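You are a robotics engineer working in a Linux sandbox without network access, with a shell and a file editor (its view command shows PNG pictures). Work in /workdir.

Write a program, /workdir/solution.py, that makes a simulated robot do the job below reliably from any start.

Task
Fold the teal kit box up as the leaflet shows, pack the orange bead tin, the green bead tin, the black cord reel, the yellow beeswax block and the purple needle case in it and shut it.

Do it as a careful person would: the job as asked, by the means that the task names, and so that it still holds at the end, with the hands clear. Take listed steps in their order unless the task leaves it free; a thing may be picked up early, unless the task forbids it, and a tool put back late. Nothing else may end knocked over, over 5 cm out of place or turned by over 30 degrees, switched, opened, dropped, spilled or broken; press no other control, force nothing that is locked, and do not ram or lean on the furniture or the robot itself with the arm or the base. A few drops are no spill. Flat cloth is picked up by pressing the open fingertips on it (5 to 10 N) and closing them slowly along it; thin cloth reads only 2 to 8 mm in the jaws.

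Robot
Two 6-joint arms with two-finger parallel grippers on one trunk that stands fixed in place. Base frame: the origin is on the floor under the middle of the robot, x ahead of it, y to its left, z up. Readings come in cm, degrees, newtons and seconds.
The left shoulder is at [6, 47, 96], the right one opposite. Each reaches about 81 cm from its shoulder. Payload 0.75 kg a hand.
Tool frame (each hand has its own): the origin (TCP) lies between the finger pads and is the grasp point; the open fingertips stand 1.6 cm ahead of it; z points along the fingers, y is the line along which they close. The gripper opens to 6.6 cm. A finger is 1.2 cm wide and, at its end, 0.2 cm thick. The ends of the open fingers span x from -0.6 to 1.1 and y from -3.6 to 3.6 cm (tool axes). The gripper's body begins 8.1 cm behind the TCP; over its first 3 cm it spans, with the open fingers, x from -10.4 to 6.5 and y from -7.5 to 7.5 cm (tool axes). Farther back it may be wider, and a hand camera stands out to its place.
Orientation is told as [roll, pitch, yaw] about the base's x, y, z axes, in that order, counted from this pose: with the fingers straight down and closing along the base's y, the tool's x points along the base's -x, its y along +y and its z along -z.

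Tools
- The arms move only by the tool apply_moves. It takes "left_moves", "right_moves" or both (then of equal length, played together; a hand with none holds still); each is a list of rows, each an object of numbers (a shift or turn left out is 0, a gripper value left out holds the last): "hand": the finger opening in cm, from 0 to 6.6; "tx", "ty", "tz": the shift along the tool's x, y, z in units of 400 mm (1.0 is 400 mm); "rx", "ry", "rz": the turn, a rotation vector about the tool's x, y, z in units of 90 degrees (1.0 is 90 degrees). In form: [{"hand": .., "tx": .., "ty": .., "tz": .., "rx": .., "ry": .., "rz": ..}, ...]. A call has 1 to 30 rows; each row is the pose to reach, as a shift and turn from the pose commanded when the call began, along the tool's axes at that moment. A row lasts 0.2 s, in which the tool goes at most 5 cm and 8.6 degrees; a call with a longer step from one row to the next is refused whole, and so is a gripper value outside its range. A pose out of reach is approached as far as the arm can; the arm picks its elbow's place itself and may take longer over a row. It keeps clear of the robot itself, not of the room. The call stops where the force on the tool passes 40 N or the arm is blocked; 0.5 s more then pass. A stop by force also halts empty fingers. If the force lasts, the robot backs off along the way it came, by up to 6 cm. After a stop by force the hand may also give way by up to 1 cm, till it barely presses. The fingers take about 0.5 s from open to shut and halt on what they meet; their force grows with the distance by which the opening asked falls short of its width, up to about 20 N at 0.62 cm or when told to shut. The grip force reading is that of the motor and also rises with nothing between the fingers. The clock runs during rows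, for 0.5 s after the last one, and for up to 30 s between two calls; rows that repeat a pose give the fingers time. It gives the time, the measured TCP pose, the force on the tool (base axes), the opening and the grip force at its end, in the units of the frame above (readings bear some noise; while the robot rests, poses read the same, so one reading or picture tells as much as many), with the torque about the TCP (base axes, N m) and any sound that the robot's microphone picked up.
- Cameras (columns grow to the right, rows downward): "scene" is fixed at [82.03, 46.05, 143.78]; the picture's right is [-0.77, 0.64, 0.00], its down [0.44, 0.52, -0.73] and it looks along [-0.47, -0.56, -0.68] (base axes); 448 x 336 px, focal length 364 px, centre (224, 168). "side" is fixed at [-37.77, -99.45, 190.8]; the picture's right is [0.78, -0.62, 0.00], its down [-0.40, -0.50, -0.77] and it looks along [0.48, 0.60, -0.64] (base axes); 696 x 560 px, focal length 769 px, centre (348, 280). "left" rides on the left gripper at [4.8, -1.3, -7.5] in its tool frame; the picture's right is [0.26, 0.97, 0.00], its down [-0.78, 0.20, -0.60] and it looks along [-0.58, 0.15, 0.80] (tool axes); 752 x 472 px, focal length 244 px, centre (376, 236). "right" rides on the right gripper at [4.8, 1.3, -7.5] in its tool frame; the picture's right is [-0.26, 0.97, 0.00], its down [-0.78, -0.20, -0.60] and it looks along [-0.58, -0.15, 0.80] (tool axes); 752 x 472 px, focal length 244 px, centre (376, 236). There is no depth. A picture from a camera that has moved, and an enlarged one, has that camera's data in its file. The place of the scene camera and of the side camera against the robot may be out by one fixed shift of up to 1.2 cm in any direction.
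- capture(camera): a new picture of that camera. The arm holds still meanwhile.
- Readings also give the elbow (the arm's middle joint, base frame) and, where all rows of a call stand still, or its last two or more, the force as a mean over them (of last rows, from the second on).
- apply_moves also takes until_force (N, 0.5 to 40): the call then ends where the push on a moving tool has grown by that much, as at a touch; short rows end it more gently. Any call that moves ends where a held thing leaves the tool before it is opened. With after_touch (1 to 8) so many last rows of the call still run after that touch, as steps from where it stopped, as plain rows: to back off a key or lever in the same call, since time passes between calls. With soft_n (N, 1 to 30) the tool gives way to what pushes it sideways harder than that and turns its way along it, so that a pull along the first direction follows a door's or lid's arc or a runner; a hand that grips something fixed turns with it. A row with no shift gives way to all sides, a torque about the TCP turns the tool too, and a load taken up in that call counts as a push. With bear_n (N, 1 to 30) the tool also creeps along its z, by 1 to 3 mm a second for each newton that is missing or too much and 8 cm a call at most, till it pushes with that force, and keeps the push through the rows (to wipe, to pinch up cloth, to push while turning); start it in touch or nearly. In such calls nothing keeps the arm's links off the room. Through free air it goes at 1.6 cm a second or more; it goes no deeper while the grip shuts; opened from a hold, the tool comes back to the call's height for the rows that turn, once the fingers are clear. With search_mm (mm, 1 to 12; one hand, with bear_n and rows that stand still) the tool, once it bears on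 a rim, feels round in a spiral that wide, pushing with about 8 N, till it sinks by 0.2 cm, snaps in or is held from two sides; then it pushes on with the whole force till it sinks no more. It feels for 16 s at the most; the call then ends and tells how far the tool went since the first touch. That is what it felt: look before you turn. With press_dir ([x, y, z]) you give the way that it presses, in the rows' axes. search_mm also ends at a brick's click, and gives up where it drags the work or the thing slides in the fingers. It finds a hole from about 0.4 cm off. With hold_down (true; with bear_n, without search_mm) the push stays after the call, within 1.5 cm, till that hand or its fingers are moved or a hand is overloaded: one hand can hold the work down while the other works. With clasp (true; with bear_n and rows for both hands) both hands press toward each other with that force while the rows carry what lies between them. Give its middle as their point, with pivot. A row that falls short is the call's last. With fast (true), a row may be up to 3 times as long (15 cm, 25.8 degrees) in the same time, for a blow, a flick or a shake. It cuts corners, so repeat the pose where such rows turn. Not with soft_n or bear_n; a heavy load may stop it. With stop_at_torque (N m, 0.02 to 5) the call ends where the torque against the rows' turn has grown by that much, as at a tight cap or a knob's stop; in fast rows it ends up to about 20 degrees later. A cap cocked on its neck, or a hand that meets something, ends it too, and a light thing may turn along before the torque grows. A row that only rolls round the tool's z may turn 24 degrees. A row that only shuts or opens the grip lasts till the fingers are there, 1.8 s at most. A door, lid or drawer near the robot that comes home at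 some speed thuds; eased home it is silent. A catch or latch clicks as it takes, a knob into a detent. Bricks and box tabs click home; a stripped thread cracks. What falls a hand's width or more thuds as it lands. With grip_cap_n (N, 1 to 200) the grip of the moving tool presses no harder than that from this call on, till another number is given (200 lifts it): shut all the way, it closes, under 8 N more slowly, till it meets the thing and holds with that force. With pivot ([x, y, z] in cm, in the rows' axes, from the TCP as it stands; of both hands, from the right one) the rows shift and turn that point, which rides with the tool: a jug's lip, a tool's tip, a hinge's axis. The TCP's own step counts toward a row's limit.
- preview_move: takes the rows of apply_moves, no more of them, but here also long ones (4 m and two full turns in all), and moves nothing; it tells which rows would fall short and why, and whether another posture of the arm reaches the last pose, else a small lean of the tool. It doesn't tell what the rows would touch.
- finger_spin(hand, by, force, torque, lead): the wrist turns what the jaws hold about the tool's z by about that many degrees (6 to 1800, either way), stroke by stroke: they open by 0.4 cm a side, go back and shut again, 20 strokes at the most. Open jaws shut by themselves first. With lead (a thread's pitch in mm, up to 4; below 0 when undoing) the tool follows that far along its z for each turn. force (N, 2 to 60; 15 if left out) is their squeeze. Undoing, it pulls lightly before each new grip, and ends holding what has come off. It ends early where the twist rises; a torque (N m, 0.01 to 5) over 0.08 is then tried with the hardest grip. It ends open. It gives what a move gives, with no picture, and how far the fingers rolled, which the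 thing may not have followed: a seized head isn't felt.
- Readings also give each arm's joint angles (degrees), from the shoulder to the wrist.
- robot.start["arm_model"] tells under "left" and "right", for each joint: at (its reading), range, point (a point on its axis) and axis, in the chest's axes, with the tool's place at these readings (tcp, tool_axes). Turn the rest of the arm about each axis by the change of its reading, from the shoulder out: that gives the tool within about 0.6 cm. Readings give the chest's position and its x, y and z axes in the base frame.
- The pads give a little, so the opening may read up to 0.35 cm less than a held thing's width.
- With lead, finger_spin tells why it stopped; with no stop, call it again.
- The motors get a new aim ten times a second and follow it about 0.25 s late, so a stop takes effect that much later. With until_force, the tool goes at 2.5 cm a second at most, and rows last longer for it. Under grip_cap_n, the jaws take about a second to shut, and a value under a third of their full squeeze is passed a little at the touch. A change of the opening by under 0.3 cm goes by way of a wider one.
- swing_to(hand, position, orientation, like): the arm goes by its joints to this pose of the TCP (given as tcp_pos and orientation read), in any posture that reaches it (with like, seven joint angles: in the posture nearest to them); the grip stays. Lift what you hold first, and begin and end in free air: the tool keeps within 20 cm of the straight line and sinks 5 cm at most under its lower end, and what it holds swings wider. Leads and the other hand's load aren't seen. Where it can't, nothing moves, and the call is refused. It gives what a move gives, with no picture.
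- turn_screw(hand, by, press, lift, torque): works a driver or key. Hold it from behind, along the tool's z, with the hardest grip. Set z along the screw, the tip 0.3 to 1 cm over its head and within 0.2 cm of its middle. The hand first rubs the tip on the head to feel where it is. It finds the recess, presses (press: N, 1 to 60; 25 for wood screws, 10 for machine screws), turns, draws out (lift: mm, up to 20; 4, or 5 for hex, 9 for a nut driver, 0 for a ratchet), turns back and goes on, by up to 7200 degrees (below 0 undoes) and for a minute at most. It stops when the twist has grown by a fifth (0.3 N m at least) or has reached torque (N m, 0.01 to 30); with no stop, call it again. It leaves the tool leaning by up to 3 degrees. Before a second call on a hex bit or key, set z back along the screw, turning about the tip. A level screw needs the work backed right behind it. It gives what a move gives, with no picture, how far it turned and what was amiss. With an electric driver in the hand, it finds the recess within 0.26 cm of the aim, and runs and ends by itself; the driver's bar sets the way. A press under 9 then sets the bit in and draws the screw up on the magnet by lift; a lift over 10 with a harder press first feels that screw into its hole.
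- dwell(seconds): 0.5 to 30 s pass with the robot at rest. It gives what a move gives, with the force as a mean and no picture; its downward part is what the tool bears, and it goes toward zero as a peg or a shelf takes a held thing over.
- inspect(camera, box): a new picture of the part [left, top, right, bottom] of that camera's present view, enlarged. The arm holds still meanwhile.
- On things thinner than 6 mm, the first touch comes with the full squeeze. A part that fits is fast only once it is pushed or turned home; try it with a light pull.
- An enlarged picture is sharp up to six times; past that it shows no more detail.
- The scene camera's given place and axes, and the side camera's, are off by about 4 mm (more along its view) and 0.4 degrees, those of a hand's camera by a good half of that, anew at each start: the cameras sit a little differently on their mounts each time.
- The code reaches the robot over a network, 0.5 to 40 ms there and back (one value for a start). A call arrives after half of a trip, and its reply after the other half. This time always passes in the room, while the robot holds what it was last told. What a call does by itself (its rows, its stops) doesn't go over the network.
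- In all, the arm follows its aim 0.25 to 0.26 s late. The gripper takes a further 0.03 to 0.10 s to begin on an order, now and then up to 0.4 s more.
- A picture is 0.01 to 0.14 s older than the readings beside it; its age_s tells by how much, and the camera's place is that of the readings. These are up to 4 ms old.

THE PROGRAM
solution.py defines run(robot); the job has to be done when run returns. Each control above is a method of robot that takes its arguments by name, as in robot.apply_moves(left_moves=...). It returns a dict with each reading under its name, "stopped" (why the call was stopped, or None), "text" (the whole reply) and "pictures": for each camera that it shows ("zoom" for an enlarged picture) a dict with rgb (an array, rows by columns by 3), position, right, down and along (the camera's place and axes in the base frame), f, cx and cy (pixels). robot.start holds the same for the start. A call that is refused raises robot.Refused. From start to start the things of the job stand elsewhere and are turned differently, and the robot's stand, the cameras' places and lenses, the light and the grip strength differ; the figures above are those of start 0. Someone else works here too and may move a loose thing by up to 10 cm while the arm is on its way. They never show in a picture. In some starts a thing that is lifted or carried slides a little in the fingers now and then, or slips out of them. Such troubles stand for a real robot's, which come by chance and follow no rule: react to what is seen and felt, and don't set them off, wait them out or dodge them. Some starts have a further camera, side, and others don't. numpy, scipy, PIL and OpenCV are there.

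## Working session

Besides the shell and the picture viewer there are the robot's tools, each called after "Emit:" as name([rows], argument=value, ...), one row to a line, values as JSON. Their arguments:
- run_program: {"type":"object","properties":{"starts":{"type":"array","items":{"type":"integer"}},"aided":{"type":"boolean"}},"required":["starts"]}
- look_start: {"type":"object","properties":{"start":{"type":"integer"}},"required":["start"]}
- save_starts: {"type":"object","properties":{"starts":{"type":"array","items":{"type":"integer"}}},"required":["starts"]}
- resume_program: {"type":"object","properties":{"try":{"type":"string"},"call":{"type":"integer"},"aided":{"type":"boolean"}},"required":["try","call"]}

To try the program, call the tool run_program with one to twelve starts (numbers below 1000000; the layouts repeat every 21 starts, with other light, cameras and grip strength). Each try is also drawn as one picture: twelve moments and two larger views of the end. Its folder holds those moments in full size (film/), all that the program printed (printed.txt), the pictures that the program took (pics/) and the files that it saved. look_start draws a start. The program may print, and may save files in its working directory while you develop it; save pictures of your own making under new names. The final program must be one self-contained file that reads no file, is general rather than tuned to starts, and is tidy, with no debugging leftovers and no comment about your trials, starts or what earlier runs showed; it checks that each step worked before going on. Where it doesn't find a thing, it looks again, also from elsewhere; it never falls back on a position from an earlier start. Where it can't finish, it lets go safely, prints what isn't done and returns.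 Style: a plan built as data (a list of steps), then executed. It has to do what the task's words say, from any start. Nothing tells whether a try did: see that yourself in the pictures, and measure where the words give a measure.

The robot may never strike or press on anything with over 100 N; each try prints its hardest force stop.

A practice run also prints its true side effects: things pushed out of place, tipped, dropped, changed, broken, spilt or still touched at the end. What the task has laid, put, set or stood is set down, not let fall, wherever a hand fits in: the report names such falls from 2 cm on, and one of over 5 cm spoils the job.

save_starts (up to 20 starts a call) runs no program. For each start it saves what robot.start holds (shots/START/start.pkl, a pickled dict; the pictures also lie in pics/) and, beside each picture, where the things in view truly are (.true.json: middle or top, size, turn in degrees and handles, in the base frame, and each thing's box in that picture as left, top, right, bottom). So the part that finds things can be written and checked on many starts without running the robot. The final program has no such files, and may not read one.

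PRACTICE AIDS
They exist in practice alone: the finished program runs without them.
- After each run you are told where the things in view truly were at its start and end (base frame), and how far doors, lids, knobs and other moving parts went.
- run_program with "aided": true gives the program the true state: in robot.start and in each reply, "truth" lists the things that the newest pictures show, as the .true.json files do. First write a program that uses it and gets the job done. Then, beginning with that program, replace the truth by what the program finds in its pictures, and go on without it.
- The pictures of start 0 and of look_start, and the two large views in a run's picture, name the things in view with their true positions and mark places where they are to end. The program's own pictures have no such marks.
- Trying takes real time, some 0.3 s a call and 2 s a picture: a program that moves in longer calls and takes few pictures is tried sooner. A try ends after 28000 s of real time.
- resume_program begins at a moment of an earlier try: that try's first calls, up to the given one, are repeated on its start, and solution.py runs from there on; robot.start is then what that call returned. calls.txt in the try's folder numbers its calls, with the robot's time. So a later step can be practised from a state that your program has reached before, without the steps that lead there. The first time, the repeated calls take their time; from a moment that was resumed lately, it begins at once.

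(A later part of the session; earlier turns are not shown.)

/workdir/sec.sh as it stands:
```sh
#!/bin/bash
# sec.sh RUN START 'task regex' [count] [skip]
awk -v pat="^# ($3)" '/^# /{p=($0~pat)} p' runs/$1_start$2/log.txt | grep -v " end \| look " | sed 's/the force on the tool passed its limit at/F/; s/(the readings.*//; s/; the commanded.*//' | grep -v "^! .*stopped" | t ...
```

```bash
cd /workdir && for s in 0 9; do echo "=== $s"; ./sec.sh 087 $s 'wall top|front wall|inner wall' 130 | grep -v "^= est\|shut\|scoop\|under\|measured\|carry\|route" | sed 's/ LS.*@/ @/; s/\[\[/[/; s/\]\]/]/; s/\],\[/ /' | cut -c1-110 | head -85; done
```

```text
=== 0
# wall top call 218 t=417
  239 tilt [-2.23,0.2 3.63,1.71] w6.05 g10 F24/-1 | FW-0 WT12 IW12 @39.2,12.9,139 t0
  243 tilt [-0.9,0.25 2.0,2.88] w3.92 g0 F30/0 | FW-0 WT7 IW-1 @38.9,12.7,139 t0
= tru WT8 @39.1,12.8,139 t0
# wall top call 247 t=468
  259 tilt [-0.77,0.29 2.56,3.39] w4.55 g8 F29/-0 | FW-0 WT41 IW16 @38.2,12.3,139 t0
= tru WT16 IW1 @38.5,12.3,139 t0
# wall top call 263 t=498
  275 tilt [-0.97,0.3 2.26,3.31] w4.41 g6 F31/0 | FW-0 WT56 IW17 @37.8,11.9,139 t0
= tru WT25 IW4 @38.0,12.0,139 t0
# wall top call 279 t=524
  285 stroke 4.06 [-1.31,0.29 1.24,2.63] w3.46 g0 F30/-0 | FW-0 WT89 IW14 @38.0,12.0,139 t0
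= tru WT47 IW5 @38.0,12.0,139 t0
# wall top call 289 t=543
  293 grip [1.12,2.83 1.61,2.8] w0.49 g20 F5/0 | FW-0 WT60 IW12 @38.0,11.7,139 t0
  294 turned [-1.29,1.85 -1.12,2.02] w0.24 g20 F22/0 | FW-0 WT129 IW12 @38.2,12.6,138 t0
= tru WT67 IW6 @37.6,11.9,139 t0
# front wall call 299 t=563
  310 grip [5.27,2.84 5.47,2.78] w0.21 g20 F2/23 | FW0 WT68 IW6 @37.7,11.9,139 t0
  311 lifted [3.47,4.25 3.67,4.31] w0.21 g20 F-5/22 | FW20 WT81 IW5 @37.7,11.9,139 t0
  312 lifted [1.37,6.43 1.6,6.5] w0.24 g20 F-3/22 | FW60 WT49 IW0 @37.7,11.9,139 t0
= tru FW28 WT66 IW5 @37.7,11.8,139 t0
# front wall call 319 t=594
  330 upright [-3.25,9.53 0.62,4.47] w6.37 g0 F13/22 | FW92 WT57 IW5 @37.8,12.0,139 t0
= tru FW54 WT57 IW5 @37.7,11.9,140 t0
# inner wall call 336 t=635
  344 upright [-3.7,7.95 0.36,2.74] w6.61 g1 F-4/24 | FW87 WT57 IW5 @37.8,12.1,139 t0
  345 roll 164.62 3 [-3.13,5.49 0.13,3.02] w4.09 g0 F-2/23 | FW92 WT63 IW9 @37.8,12.1,140 t0
  346 roll 197.51 3 [-3.25,3.87 0.27,1.71] w4.13 g0 F-1/24 | FW89 WT94 IW10 @37.8,12.1,140 t0
  347 roll 219.23 3 [-2.92,2.73 0.22,1.46] w3.39 g2 F5/23 | FW91 WT99 IW26 @37.8,12.1,140 t0
  348 roll 238.77 3 [-2.19,1.87 0.23,1.18] w2.52 g2 F5/23 | FW91 WT99 IW49 @37.8,12.1,140 t0
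  349 narrow [-1.93,1.5 0.25,1.21] w2.20 g8 F10/24 | FW90 WT98 IW57 @37.8,12.1,140 t0
  350 squeeze [-1.89,1.44 0.23,1.27] w2.13 g20 F11/24 | FW90 WT98 IW57 @37.8,12.1,140 t0
  351 lift [-1.68,1.67 0.24,1.01] w2.03 g17 F8/23 | FW88 WT97 IW61 @37.9,12.1,140 t0
  352 rock [-1.67,1.53 0.32,1.51] w1.99 g16 F15/22 | FW88 WT97 IW62 @37.9,12.1,140 t0
  353 lift [-1.58,1.74 0.3,1.1] w1.99 g16 F8/21 | FW88 WT96 IW62 @37.9,12.1,140 t0
  354 rock [-1.56,1.76 0.37,1.74] w1.93 g19 F14/21 | FW88 WT96 IW63 @37.9,12.2,140 t0
  355 lift [-1.47,1.95 0.32,1.34] w1.89 g18 F5/20 | FW88 WT95 IW64 @37.9,12.2,140 t0
  356 rock [-1.41,1.93 0.41,1.92] w1.82 g17 F13/20 | FW88 WT95 IW64 @37.9,12.2,140 t0
  357 lift [-1.33,2.03 0.4,1.45] w1.82 g17 F5/19 | FW88 WT94 IW66 @37.9,12.2,140 t0
  358 rock [-1.28,2.02 0.5,2.01] w1.78 g16 F13/20 | FW88 WT94 IW66 @37.9,12.3,140 t0
  359 lift [-1.23,2.06 0.45,1.49] w1.78 g17 F5/18 | FW88 WT93 IW67 @37.9,12.3,140 t0
  360 rock [-1.19,2.04 0.56,2.03] w1.75 g15 F12/19 | FW88 WT93 IW67 @38.0,12.3,140 t0
  361 lift [-1.1,2.09 0.52,1.54] w1.71 g15 F4/17 | FW88 WT89 IW73 @38.0,12.4,140 t0
  362 rock [-1.04,2.1 0.64,2.09] w1.68 g14 F12/17 | FW88 WT88 IW73 @38.0,12.4,140 t0
= tru FW54 WT67 IW41 @37.9,11.9,140 t0
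# inner wall call 368 t=690
  377 upright [-3.55,7.97 0.53,2.76] w6.61 g0 F-5/24 | FW91 WT60 IW39 @38.0,12.1,140 t0
  378 roll 168.11 3 [-2.79,5.24 0.55,2.75] w4.17 g1 F-3/23 | FW91 WT60 IW39 @38.0,12.1,140 t0
  379 roll 204.98 3 [-2.84,3.63 0.72,1.55] w4.13 g1 F-1/25 | FW85 WT71 IW45 @38.0,12.1,140 t0
  STOP stopped in row 3 (left hand): the held thing left the tool
  382 roll 234.56 3 [-2.17,2.33 0.7,1.32] w3.04 g1 F-1/15 | FW87 WT88 IW51 @38.0,12.1,140 t0
  383 narrow [-1.35,1.53 0.63,1.29] w1.99 g4 F3/15 | FW88 WT94 IW66 @38.0,12.1,140 t0
  384 squeeze [-1.33,1.48 0.63,1.33] w1.96 g19 F2/15 | FW88 WT94 IW66 @38.0,12.1,140 t0
  385 lift [-1.11,1.92 0.64,1.33] w1.85 g16 F4/14 | FW88 WT91 IW69 @38.0,12.2,140 t0
  386 rock [-1.09,1.83 0.69,1.83] w1.78 g15 F10/14 | FW88 WT91 IW70 @38.0,12.2,140 t0
  387 lift [-0.86,2.37 0.7,1.83] w1.65 g12 F3/14 | FW88 WT89 IW73 @38.0,12.2,140 t0
  388 rock [-0.82,2.31 0.75,2.3] w1.57 g20 F10/14 | FW88 WT89 IW73 @38.0,12.2,140 t0
  389 lift [-0.55,2.72 0.74,2.28] w1.36 g20 F2/12 | FW88 WT78 IW90 @38.0,12.2,140 t0
  390 rock [-0.43,2.69 0.83,2.69] w1.26 g20 F9/12 | FW89 WT78 IW90 @38.1,12.2,140 t0
  391 lift [-0.38,2.93 0.84,2.52] w1.29 g20 F1/11 | FW89 WT71 IW99 @38.1,12.4,140 t0
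  392 rock [-0.14,2.86 0.94,2.85] w1.08 g16 F6/11 | FW89 WT72 IW100 @38.1,12.4,140 t0
  395 rock [0.02,3.46 1.08,3.64] w1.08 g20 F27/11 | FW91 WT70 IW103 @38.2,12.5,140 t0
  398 rock [-0.13,1.82 1.14,2.04] w1.29 g20 F15/12 | FW91 WT69 IW105 @38.2,12.4,140 t0
= tru FW55 WT58 IW57 @38.3,12.2,139 t0
# inner wall call 404 t=751
  414 upright [-3.53,7.93 0.51,2.7] w6.61 g0 F-5/24 | FW91 WT57 IW55 @38.4,12.4,140 t0
  415 roll 169.19 3 [-2.78,5.2 0.55,2.69] w4.17 g1 F-3/24 | FW91 WT57 IW55 @38.4,12.4,140 t0
  416 roll 208.85 3 [-2.88,3.41 0.72,1.31] w4.17 g1 F-1/23 | FW84 WT58 IW63 @38.4,12.4,140 t0
  417 roll 241.88 3 [-2.27,1.35 0.6,0.44] w3.01 g3 F1/23 | FW87 WT77 IW73 @38.4,12.4,140 t0
  STOP stopped in row 3 (left hand): the held thing left the tool
  420 narrow [-1.33,0.6 0.65,0.36] w1.99 g2 F-4/13 | FW88 WT79 IW86 @38.4,12.4,140 t1
  421 squeeze [-1.09,0.58 0.61,0.46] w1.71 g18 F-3/14 | FW89 WT78 IW90 @38.4,12.4,140 t1
  422 lift [-0.99,0.84 0.63,0.29] w1.71 g19 F5/12 | FW89 WT69 IW102 @38.4,12.5,140 t0
  423 rock [-0.72,0.29 0.68,0.29] w1.40 g13 F2/13 | FW89 WT72 IW100 @38.5,12.4,139 t0
  424 lift [-0.99,0.56 0.63,0.01] w1.71 g19 F3/11 | FW90 WT71 IW108 @38.6,12.4,139 t0
  heard click, click
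  425 rock [-0.13,0.19 0.75,0.19] w0.88 g15 F2/12 | FW90 WT84 IW97 @38.6,12.4,139 t0
= tru FW89 WT84 IW95 @38.5,12.2,139 t0
=== 9
# wall top call 196 t=400
  217 tilt [-2.43,0.24 3.72,1.84] w6.36 g9 F24/0 | FW-0 WT13 IW12 @37.7,13.4,141 t0
  221 tilt [-0.44,0.39 2.81,3.41] w4.44 g5 F28/-1 | FW-0 WT36 IW11 @37.7,13.5,141 t0
= tru WT12 @37.7,13.5,141 t0
# wall top call 225 t=463
  237 tilt [-0.75,0.41 2.64,3.63] w4.68 g8 F29/1 | FW-0 WT53 IW12 @37.5,13.3,141 t0
= tru WT25 @37.5,13.4,141 t0
# wall top call 241 t=494
  247 stroke 4.03 [-0.22,0.34 2.56,2.98] w3.84 g0 F28/0 | FW-0 WT27 IW5 @37.1,13.1,141 t0
= tru WT22 IW5 @37.1,13.1,141 t0
# wall top call 251 t=515
  257 stroke 4.02 [0.06,0.41 2.92,3.14] w3.96 g10 F30/0 | FW-0 WT49 IW20 @36.9,12.9,141 t0
= tru WT22 IW6 @36.9,13.0,141 t0
# wall top call 261 t=534
  267 stroke 4.08 [-1.19,0.33 1.44,2.79] w3.60 g0 F27/0 | FW-0 WT80 IW18 @36.9,13.1,141 t0
= tru WT42 IW7 @36.9,13.1,141 t0
# wall top call 271 t=554
  275 grip [1.1,3.02 1.43,2.98] w0.33 g33 F8/-0 | FW-0 WT56 IW18 @37.4,12.8,141 t0
  276 turned [-0.91,2.02 -0.79,2.15] w0.18 g33 F21/-0 | FW-0 WT35 IW103 @37.2,13.2,141 t0
= tru WT33 IW46 @36.5,12.8,140 t0
# front wall call 283 t=575
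  301 grip [5.37,2.69 5.55,2.66] w0.18 g33 F2/23 | FW0 WT36 IW44 @38.7,14.3,141 t0
  302 lifted [3.96,4.21 4.13,4.26] w0.18 g33 F-6/22 | FW20 WT43 IW44 @38.7,14.3,141 t0
  303 lifted [1.54,6.57 1.71,6.62] w0.18 g33 F-3/22 | FW62 WT33 IW14 @38.7,14.3,141 t0
= tru FW28 WT38 IW39 @38.6,13.9,141 t0
# front wall call 310 t=620
  318 upright [-3.41,8.05 0.66,2.87] w6.60 g1 F-4/24 | FW80 WT38 IW39 @38.7,14.1,141 t0
= tru FW50 WT36 IW39 @38.7,13.9,141 t0
# inner wall call 324 t=659
  333 upright [-3.64,7.98 0.41,2.77] w6.60 g1 F-4/24 | FW84 WT36 IW39 @38.8,14.1,141 t0
  334 roll 163.92 3 [-3.25,5.56 0.03,3.08] w4.11 g1 F0/22 | FW93 WT32 IW46 @38.8,14.1,141 t0
  335 roll 178.33 3 [-3.26,4.83 0.27,2.62] w4.17 g2 F8/22 | FW92 WT32 IW61 @38.8,14.1,141 t0
  336 roll 182.35 6 [-3.22,4.64 0.45,2.59] w4.20 g2 F14/23 | FW92 WT31 IW66 @38.8,14.1,141 t0
  337 roll 186.95 9 [-3.15,4.42 0.28,2.57] w3.90 g4 F18/22 | FW92 WT29 IW72 @38.8,14.1,141 t0
  338 roll 217.11 9 [-3.17,2.69 0.27,1.05] w3.81 g2 F5/22 | FW87 WT53 IW78 @38.8,14.1,141 t0
  STOP stopped in row 3 (left hand): the held thing left the tool
  STOP stopped in row 1 (left hand): the held thing left the tool
  343 roll 247.06 9 [-2.01,1.06 0.25,0.45] w2.34 g4 F-5/14 | FW88 WT67 IW92 @38.8,14.2,142 t0
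  STOP stopped in row 3 (left hand): the held thing left the tool
  346 narrow [-1.77,0.98 0.17,0.75] w1.95 g3 F-2/12 | FW88 WT69 IW96 @38.7,14.2,141 t0
  347 squeeze [-0.75,0.8 0.12,0.74] w0.87 g32 F-1/11 | FW90 WT71 IW109 @38.7,14.2,141 t0
  350 rock [-0.66,2.32 0.28,2.48] w0.96 g33 F17/12 | FW91 WT68 IW112 @38.7,14.1,141 t0
  353 rock [-0.66,1.8 0.31,1.97] w0.99 g33 F10/11 | FW91 WT65 IW115 @38.6,14.2,141 t0
  356 rock [-0.68,2.47 0.27,2.64] w0.96 g33 F16/11 | FW91 WT64 IW116 @38.6,14.2,141 t0
  359 rock [-0.66,2.88 0.25,3.04] w0.93 g34 F20/10 | FW91 WT61 IW119 @38.6,14.2,141 t0
  362 rock [-0.63,2.6 0.28,2.76] w0.93 g33 F18/10 | FW91 WT62 IW118 @38.7,14.2,141 t0
  365 rock [-0.65,2.84 0.27,3.0] w0.93 g33 F25/10 | FW91 WT61 IW118 @38.6,14.2,141 t0
= tru FW52 WT34 IW71 @38.6,13.9,141 t0
# inner wall call 371 t=735
  380 upright [-3.7,7.86 0.36,2.66] w6.60 g0 F-6/24 | FW86 WT34 IW64 @38.7,14.2,141 t0
  381 roll 169.26 3 [-3.11,5.25 0.21,2.77] w4.14 g1 F-4/25 | FW90 WT33 IW63 @38.7,14.2,141 t0
  382 roll 196.96 3 [-3.23,3.9 0.34,1.8] w4.14 g2 F2/23 | FW87 WT31 IW82 @38.7,14.2,141 t0
  STOP stopped in row 4 (left hand): the held thing left the tool
  385 roll 213.35 3 [-3.0,3.07 0.08,1.82] w3.33 g1 F0/14 | FW87 WT42 IW88 @38.5,14.1,142 t0
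  386 roll 227.90 3 [-2.52,2.46 0.07,1.68] w2.70 g2 F-0/14 | FW88 WT48 IW95 @38.5,14.1,142 t0
  387 narrow [-1.82,1.59 0.09,1.35] w1.92 g1 F-1/14 | FW89 WT57 IW105 @38.5,14.1,142 t0
  388 squeeze [-0.88,1.44 -0.01,1.38] w0.87 g31 F-1/13 | FW90 WT64 IW116 @38.5,14.1,142 t0
  391 rock [-0.7,2.72 0.21,2.88] w0.93 g32 F18/14 | FW91 WT61 IW118 @38.5,14.1,142 t0
  394 rock [-0.7,2.5 0.21,2.66] w0.93 g33 F16/13 | FW91 WT62 IW117 @38.5,14.1,142 t0
  397 rock [-0.66,2.87 0.25,3.03] w0.93 g33 F20/12 | FW91 WT61 IW118 @38.5,14.1,142 t0
  400 rock [-0.68,3.43 0.2,3.59] w0.90 g33 F22/12 | FW91 WT61 IW118 @38.5,14.1,142 t0
  403 rock [-0.67,2.96 0.24,3.12] w0.93 g30 F22/12 | FW91 WT61 IW118 @38.5,14.1,142 t0
  406 rock [-0.64,3.06 0.28,3.22] w0.93 g33 F26/11 | FW91 WT61 IW119 @38.5,14.2,142 t0
= tru FW52 WT42 IW71 @38.4,14.0,142 t0
# inner wall call 412 t=804
  423 upright [-3.83,7.9 0.23,2.7] w6.60 g0 F-6/22 | FW87 WT38 IW66 @38.5,14.2,142 t0
  424 roll 169.44 3 [-3.17,5.26 0.14,2.78] w4.14 g1 F-2/21 | FW90 WT37 IW66 @38.5,14.2,142 t0
  425 roll 201.79 3 [-3.29,3.62 0.29,1.53] w4.14 g1 F-1/21 | FW86 WT38 IW82 @38.5,14.2,142 t0
  426 roll 225.82 3 [-2.76,2.38 0.26,1.27] w3.21 g2 F3/21 | FW88 WT42 IW96 @38.5,14.2,142 t0
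  427 narrow [-1.24,1.34 0.19,1.17] w1.44 g18 F9/21 | FW90 WT55 IW114 @38.5,14.2,142 t0
  428 squeeze [-0.68,1.11 0.19,1.05] w0.87 g30 F8/22 | FW90 WT62 IW117 @38.5,14.2,142 t0
  431 rock [-0.54,1.71 0.43,1.88] w0.99 g33 F20/20 | FW91 WT62 IW117 @38.5,14.2,142 t0
  434 rock [-0.51,1.42 0.47,1.59] w0.99 g33 F16/20 | FW91 WT64 IW116 @38.6,14.2,142 t0
  437 rock [-0.46,1.68 0.52,1.85] w0.99 g33 F18/19 | FW91 WT63 IW117 @38.6,14.3,142 t0
  440 rock [-0.44,1.88 0.51,2.05] w0.96 g33 F19/18 | FW91 WT63 IW117 @38.6,14.3,142 t0
  443 rock [-0.43,1.47 0.54,1.64] w0.99 g33 F19/17 | FW91 WT63 IW116 @38.6,14.3,142 t0
  446 rock [-0.42,1.65 0.56,1.82] w0.99 g33 F22/19 | FW91 WT63 IW117 @38.6,14.3,142 t0
= tru FW52 WT41 IW69 @38.5,14.0,142 t0
# inner wall call 452 t=870
  463 upright [-3.83,7.96 0.2,2.74] w6.60 g0 F-4/22 | FW87 WT37 IW66 @38.5,14.1,142 t0
  464 roll 169.12 3 [-3.17,5.27 0.14,2.79] w4.14 g1 F-4/22 | FW90 WT36 IW66 @38.5,14.1,142 t0
  465 roll 200.49 3 [-3.35,3.67 0.22,1.57] w4.14 g0 F-1/21 | FW86 WT37 IW81 @38.5,14.1,142 t0
  466 roll 223.19 3 [-2.8,2.55 0.21,1.41] w3.21 g2 F5/22 | FW88 WT41 IW96 @38.5,14.1,142 t0
  467 roll 240.90 3 [-1.99,1.98 0.16,1.43] w2.22 g9 F7/22 | FW89 WT47 IW107 @38.5,14.1,142 t0
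  468 narrow [-1.48,0.91 0.19,0.72] w1.68 g4 F0/22 | FW89 WT59 IW109 @38.5,14.1,142 t0
```

```bash
cd /workdir && for s in 0 1 2 3 4 9; do echo "=== $s"; grep -B3 "^! " runs/087_start$s/log.txt | grep -v "^--\| end \|^= est" | sed 's/the force on the tool passed its limit at/F/; s/(the readings.*//; s/; the commanded.*//' | grep -v "^! .*stopped" | cut -c1-135 | head -24; done
```

```text
=== 0
  122 tilt [[-2.23,0.19],[1.37,1.12]] w3.71 g0 F23/-1 | RS0 @43.2,12.9,49 t0
  125 shut [[-1.87,0.18],[3.87,-0.1]] w5.74 g12 F22/1 | RS0 @43.4,13.2,49 t0
  STOP stopped in row 22 (left hand): F 40 N 
  193 down [-0.51,0.51,-0.22] w6.44 g0 F14/0 | RF-10 @41.2,14.0,48 t0
  194 swept w0.66 g3 F25/-1 | RF141 @41.2,14.1,48 t0
  STOP stopped in row 4 (left hand): F 46 N 
  467 shut [[-3.1,0.21],[2.6,-0.04]] w5.71 g11 F20/-1 | LW8 @51.2,18.1,79 t0
  468 tilt [[-1.66,0.33],[0.77,2.55]] w3.29 g7 F32/-0 | LW58 @51.4,18.3,77 t0
  STOP stopped in row 2 (left hand): F 47 N 
=== 1
  437 shut [[-3.96,0.19],[2.45,-0.06]] w6.41 g11 F19/-0 | LW2 @50.2,21.0,89 t0
  438 tilt [[-1.56,0.38],[0.87,2.58]] w3.28 g7 F23/0 | LW50 @50.3,21.1,88 t0
  STOP stopped in row 3 (left hand): F 46 N 
  850 measured right [31.47,4.54,-31.26] None [59.0,-19.38,270.0] w6.58 g0 F2/1 | BW51 LID53 FL12 @37.2,5.6,-27 t0
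  858 measured right [31.48,4.51,-30.05] None [59.0,-19.38,270.0] w6.58 g0 F1/0 | BW51 LID53 FL12 @37.2,5.6,-27 t0
  866 measured right [31.45,4.56,-29.89] None [59.0,-19.38,270.0] w6.58 g0 F1/0 | BW51 LID53 FL12 @37.2,5.6,-27 t0
! lid: the yellow beeswax block can't be made out
  893 over [[-10.67,15.71],[-4.63,13.06]] w6.60 g0 F14/14 | BW51 LID62 FL12 @37.2,5.7,-27 t0
  895 tuck [[-9.34,14.17],[-5.46,12.68]] w4.16 g2 F27/14 | BW51 LID61 FL12 @37.3,5.5,-26 t0
  STOP stopped in row 3 (left hand): F 40 N 
  924 measured right [38.81,1.86,-26.99] None [56.5,-19.38,315.0] w6.58 g0 F1/1 | BW52 LID53 FL12 @37.4,5.6,-26 t0
  932 measured right [38.93,1.85,-26.05] None [56.5,-19.38,315.0] w6.58 g0 F1/1 | BW52 LID53 FL12 @37.4,5.6,-26 t0
  940 measured right [38.85,1.86,-26.99] None [56.5,-19.38,315.0] w6.58 g0 F1/1 | BW52 LID53 FL12 @37.4,5.6,-26 t0
! lid: the purple needle case can't be made out
=== 2
# left side call 42 t=44
  42 route [46.0,24.0,-130.0] 3.18 51.41 1 w6.59 g0 F-1/1 | LS0 @54.6,20.0,-4 t0
  STOP stopped in row 19 (left hand): F 40 N 
# left side call 52 t=66
  52 route [46.0,24.0,-130.0] 3.18 39.35 1 w6.57 g0 F-1/1 | LS-0 @45.9,23.1,-40 t0
  STOP stopped in row 19 (left hand): F 53 N 
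  133 shut [[-2.32,0.06],[3.72,-0.2]] w6.05 g10 F18/-0 | RS7 @39.6,33.3,-84 t0
  134 tilt [[-0.5,0.37],[2.46,3.1]] w4.03 g6 F28/1 | RS54 @39.6,33.4,-84 t0
  STOP stopped in row 3 (left hand): F 44 N 
  228 look 0 0.85 [] w6.55 g0 F2/1 | LF-12 @46.7,32.8,-139 t0
  232 down [-0.29,0.21,-0.38] w6.53 g0 F18/0 | LF-12 @46.7,32.8,-139 t0
  STOP stopped in row 29 (left hand): F 44 N 
# left back ear call 238 t=447
  242 down [-0.6,0.19,-0.33] w6.47 g0 F18/0 | LB-12 @48.3,32.8,-143 t0
  STOP stopped in row 29 (left hand): F 40 N 
  316 shut [[-1.95,0.11],[4.6,-0.13]] w6.55 g10 F17/0 | FW-0 WT1 IW-0 LS74 LF77 RS65 RF77 @45.6,28.2,-148 t0
  317 tilt [[-1.67,0.14],[2.66,1.3]] w4.49 g0 F22/-0 | FW-0 WT1 IW0 LS74 LF77 RS65 RF77 @45.4,28.4,-149 t0
  STOP stopped in row 2 (left hand): F 49 N 
  536 tilt [[-3.66,0.12],[2.42,1.67]] w6.28 g10 F22/0 | LW31 @56.3,31.6,100 t0
  539 shut [[-1.2,0.14],[1.93,0.04]] w3.13 g2 F24/0 | LW2 @56.1,32.2,99 t3
  STOP stopped in row 25 (left hand): F 40 N 
  589 shut [[-3.38,0.13],[3.14,-0.08]] w6.53 g10 F18/0 | RW0 @56.0,32.9,99 t0
  590 tilt [[-2.69,0.12],[0.32,0.89]] w3.11 g1 F22/0 | RW2 @55.9,33.5,99 t0
  STOP stopped in row 2 (left hand): F 50 N 
=== 3
  STOP stopped in row 30 (left hand): the held thing left the tool
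  80 stroke 2.36 [[-3.49,0.25],[-1.85,1.58]] w2.11 g3 F20/1 | LS142 @35.4,11.2,-90 t0
  STOP stopped in row 2 (left hand): F 40 N 
  84 aside yellow beeswax block 1088 w6.60 g0 F1/1 | LS80 @35.8,9.3,-88 t0
  87 measured right [47.93,-4.95,18.24] [48.42,-5.1,23.2] [59.0,-24.12,0.0] w6.60 g0 F1/2 | LS80 @35.8,9.3,-88 t0
  93 carry 0.00 w0.00 g4 F3/2 | LS80 @35.8,9.3,-88 t0
! left side: the yellow beeswax block isn't in the hand
  132 shut [[-2.32,0.1],[3.53,-0.15]] w5.85 g11 F19/-0 | RS6 @38.0,19.4,-112 t0
  133 tilt [[-1.13,0.27],[1.87,2.95]] w4.03 g5 F33/0 | RS48 @38.2,19.9,-112 t0
  STOP stopped in row 3 (left hand): F 42 N 
  592 shut [[-1.36,0.2],[1.92,0.08]] w3.28 g4 F19/0 | LW2 @49.4,21.0,89 t3
  593 tilt [[-1.18,0.25],[0.75,2.05]] w2.64 g0 F35/0 | LW5 @49.4,21.0,89 t0
  STOP stopped in row 2 (left hand): F 47 N 
  612 shut [[-1.34,0.19],[1.92,0.09]] w3.26 g3 F19/0 | LW2 @49.2,22.5,88 t2
  613 tilt [[-1.17,0.27],[0.71,2.03]] w2.57 g0 F35/-1 | LW5 @49.3,22.5,88 t0
  STOP stopped in row 3 (left hand): F 46 N 
# left wing call 619 t=1128
  628 shut [[-3.25,0.11],[3.27,-0.12]] w6.53 g12 F19/-0 | LW10 @49.3,22.8,87 t0
  STOP stopped in row 23 (left hand): F 45 N 
  684 shut [[-1.12,0.16],[2.11,0.05]] w3.23 g2 F24/0 | RW2 @31.9,4.2,1 t3
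  685 tilt [[-0.94,0.21],[0.99,2.01]] w2.64 g0 F36/1 | RW7 @31.9,4.2,1 t0
  STOP stopped in row 3 (left hand): F 46 N 
  700 shut [[-3.53,0.11],[2.99,-0.16]] w6.53 g12 F18/0 | RW8 @31.7,4.3,1 t0
  701 tilt [[-2.1,0.32],[0.73,2.96]] w3.87 g11 F31/-0 | RW81 @31.7,4.3,1 t0
=== 4
  236 shut [[-1.52,0.13],[4.07,0.13]] w5.59 g8 F16/0 | FW-0 WT29 IW1 LS82 LF78 RS81 RF75 @45.6,29.2,-41 t0
  237 stroke 4.08 [[-0.02,0.26],[2.81,2.99]] w3.93 g10 F29/0 | FW-0 WT64 IW11 LS82 LF78 RS81 RF75 @45.5,29.2,-41 t0
  STOP stopped in row 2 (left hand): F 43 N 
  575 shut [[-1.2,0.14],[1.92,0.05]] w3.12 g2 F24/1 | LW3 @56.8,30.9,99 t3
  576 tilt [[-1.12,0.23],[0.89,2.1]] w2.75 g0 F35/1 | LW5 @56.8,30.9,99 t0
  STOP stopped in row 3 (left hand): F 54 N 
  602 shut [[-4.83,0.12],[0.45,0.04]] w5.28 g0 F19/0 | LW80 @56.9,31.0,98 t0
  603 stroke 3.32 [[-4.73,0.15],[-1.89,0.86]] w2.93 g0 F23/0 | LW160 @56.9,31.0,98 t0
  STOP stopped in row 3 (left hand): F 40 N 
=== 9
  559 shut [[-2.23,0.23],[2.48,0.11]] w4.71 g4 F18/0 | LW1 @49.8,18.7,90 t1
  560 tilt [[-1.78,0.3],[0.32,2.22]] w2.85 g0 F34/-0 | LW10 @49.8,18.8,90 t0
  STOP stopped in row 3 (left hand): F 45 N 
```

```bash
cd /workdir && for s in 0 1 2 3 4 9; do tail -1 runs/087_start$s/printed.txt | cut -c1-420; done; cat /tmp/ck.sh; cat dev/ed.py; sed -n 277,292p src/e_job.py
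```

```text
LS16 LS34 LS69 LS83 ! RS10 RS30 LS82 RS67 RS82 LF79 ! RF78 LB86 RB87 WT4 WT12 WT22 WT43 WT51 FW33 FW56 IW87 IW97 IW96 ! LW31 LW68 LW85 RW36 RW68 RW83 FL36 FL55 BW34 BW38 yellow+ purple+ orange+ green+ black- black+ LID44 LID44 TROUBLE the box can't be made out | calls 920 t 1609 real 1793 cpu 129
LS29 LS68 LS82 RS24 RS68 RS79 RS86 LF78 RF76 LB88 RB88 WT9 WT18 WT25 WT22 WT28 WT41 WT52 FW33 FW52 IW79 IW96 ! LW31 LW68 LW84 RW34 RW68 RW85 FL33 FL55 BW37 yellow+ purple+ orange+ green+ black+ LID44 ! LID57 ! LID55 ! LID55 TROUBLE the lid doesn't stay as it should | calls 955 t 1581 real 1689 cpu 104
! LS-2 ! LS-2 LS26 LS67 LS79 LS86 ! RS29 RS22 RS39 RS68 RS75 RS78 RS79 RF80 ! LF73 ! LB72 LB82 LF78 LB82 RB90 LB83 ! WT1 WT15 WT26 WT42 WT45 FW35 FW55 IW96 ! LW9 LW66 LW86 ! RW-2 RW54 RW68 RW82 ! FL3 ! FL7 FL53 BW37 ! yellow- yellow+ purple+ orange+ green- green+ black+ ! LID2 TROUBLE the left hand gets to no place to look from | calls 1056 t 1834 real 1860 cpu 108
LS25 LS67 ! LS80 ! LS80 LS82 ! RS20 RS67 RS77 RS80 LS83 LF80 RF79 LB82 LB85 RB84 WT5 WT10 WT22 WT29 WT35 FW27 FW52 IW61 IW61 IW62 IW61 IW62 FAIL ! LW5 ! LW7 ! LW-18 LW71 LW89 ! RW6 ! RW41 RW68 RW85 FL29 FL53 TROUBLE front not locked | calls 757 t 1371 real 1546 cpu 29
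RS30 RS68 RS80 RS89 LS33 LS68 LS81 LF80 RF77 LB85 RB89 WT5 WT19 ! WT17 WT45 FW31 FW51 IW57 IW57 IW64 IW64 IW58 FAIL ! LW7 LW66 ! LW88 RW58 RW84 FL52 TROUBLE front not locked | calls 660 t 1164 real 1385 cpu 29
LS27 LS68 LS82 RS28 RS68 RS77 RS80 LF79 RF78 LB86 RB86 WT7 WT22 WT24 WT22 WT42 WT32 FW30 FW51 IW63 IW74 IW68 IW66 IW63 FAIL ! LW11 LW63 LW86 RW39 RW69 RW82 FL28 FL56 TROUBLE front not locked | calls 672 t 1260 real 1465 cpu 27
for s in 0 1 2 3 4 9; do ls runs/083_start$s/ck_*.pkl | sort -t_ -k3 -n | head -1; done
class Ed:
    def __init__(s,name): s.p='/workdir/src/'+name+'.py'; s.s=open(s.p).read()
    def rep(s,a,b):
        assert s.s.count(a)==1,(s.s.count(a),a); s.s=s.s.replace(a,b); s.save()
    def cut(s,a,b,new):
        i=s.s.index(a); j=s.s.index(b,i); s.s=s.s[:i]+new+s.s[j:]; s.save()
    def save(s): open(s.p,'w').write(s.s)
A,B,C,D,E=[Ed(n) for n in('a_core','b_box','c_room','d_tasks','e_job')]
    def gaps(self, points, places):
        """How far each loose thing is from the low ones of these points, at each place of the box."""
        points, axes = points[points[:, 2] < TABLE + 3], turn(places[:, 2:] * UP)
        return {thing: distance_to(np.einsum('ni,nij->nj', on_table(self.things[thing]) - places * [1, 1, 0], axes), points)
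                - thing.radius for thing in self.loose_things()}

    def crowding(self, points, places):
        """What it costs that these points come near the loose things, at each place of the box."""
        return sum((np.clip(4 - gap, 0, 3) / 3 + (gap < 1.5) * (1 + 40 * (thing in self.stuck))
                    for thing, gap in self.gaps(points, places).items()), np.zeros(len(places)))

    def fitness(self, task, box, places):
        """The leeway that a task has at each place of the box, for each of its choices."""
        box = box.moved(ZERO)
        return np.array([np.min([self.room.leeway_at(side, ways, places) for side, ways in task.course(box, choice).items()]
                                + [np.full(len(places), 9.0)], 0) for choice in task.choices])
```

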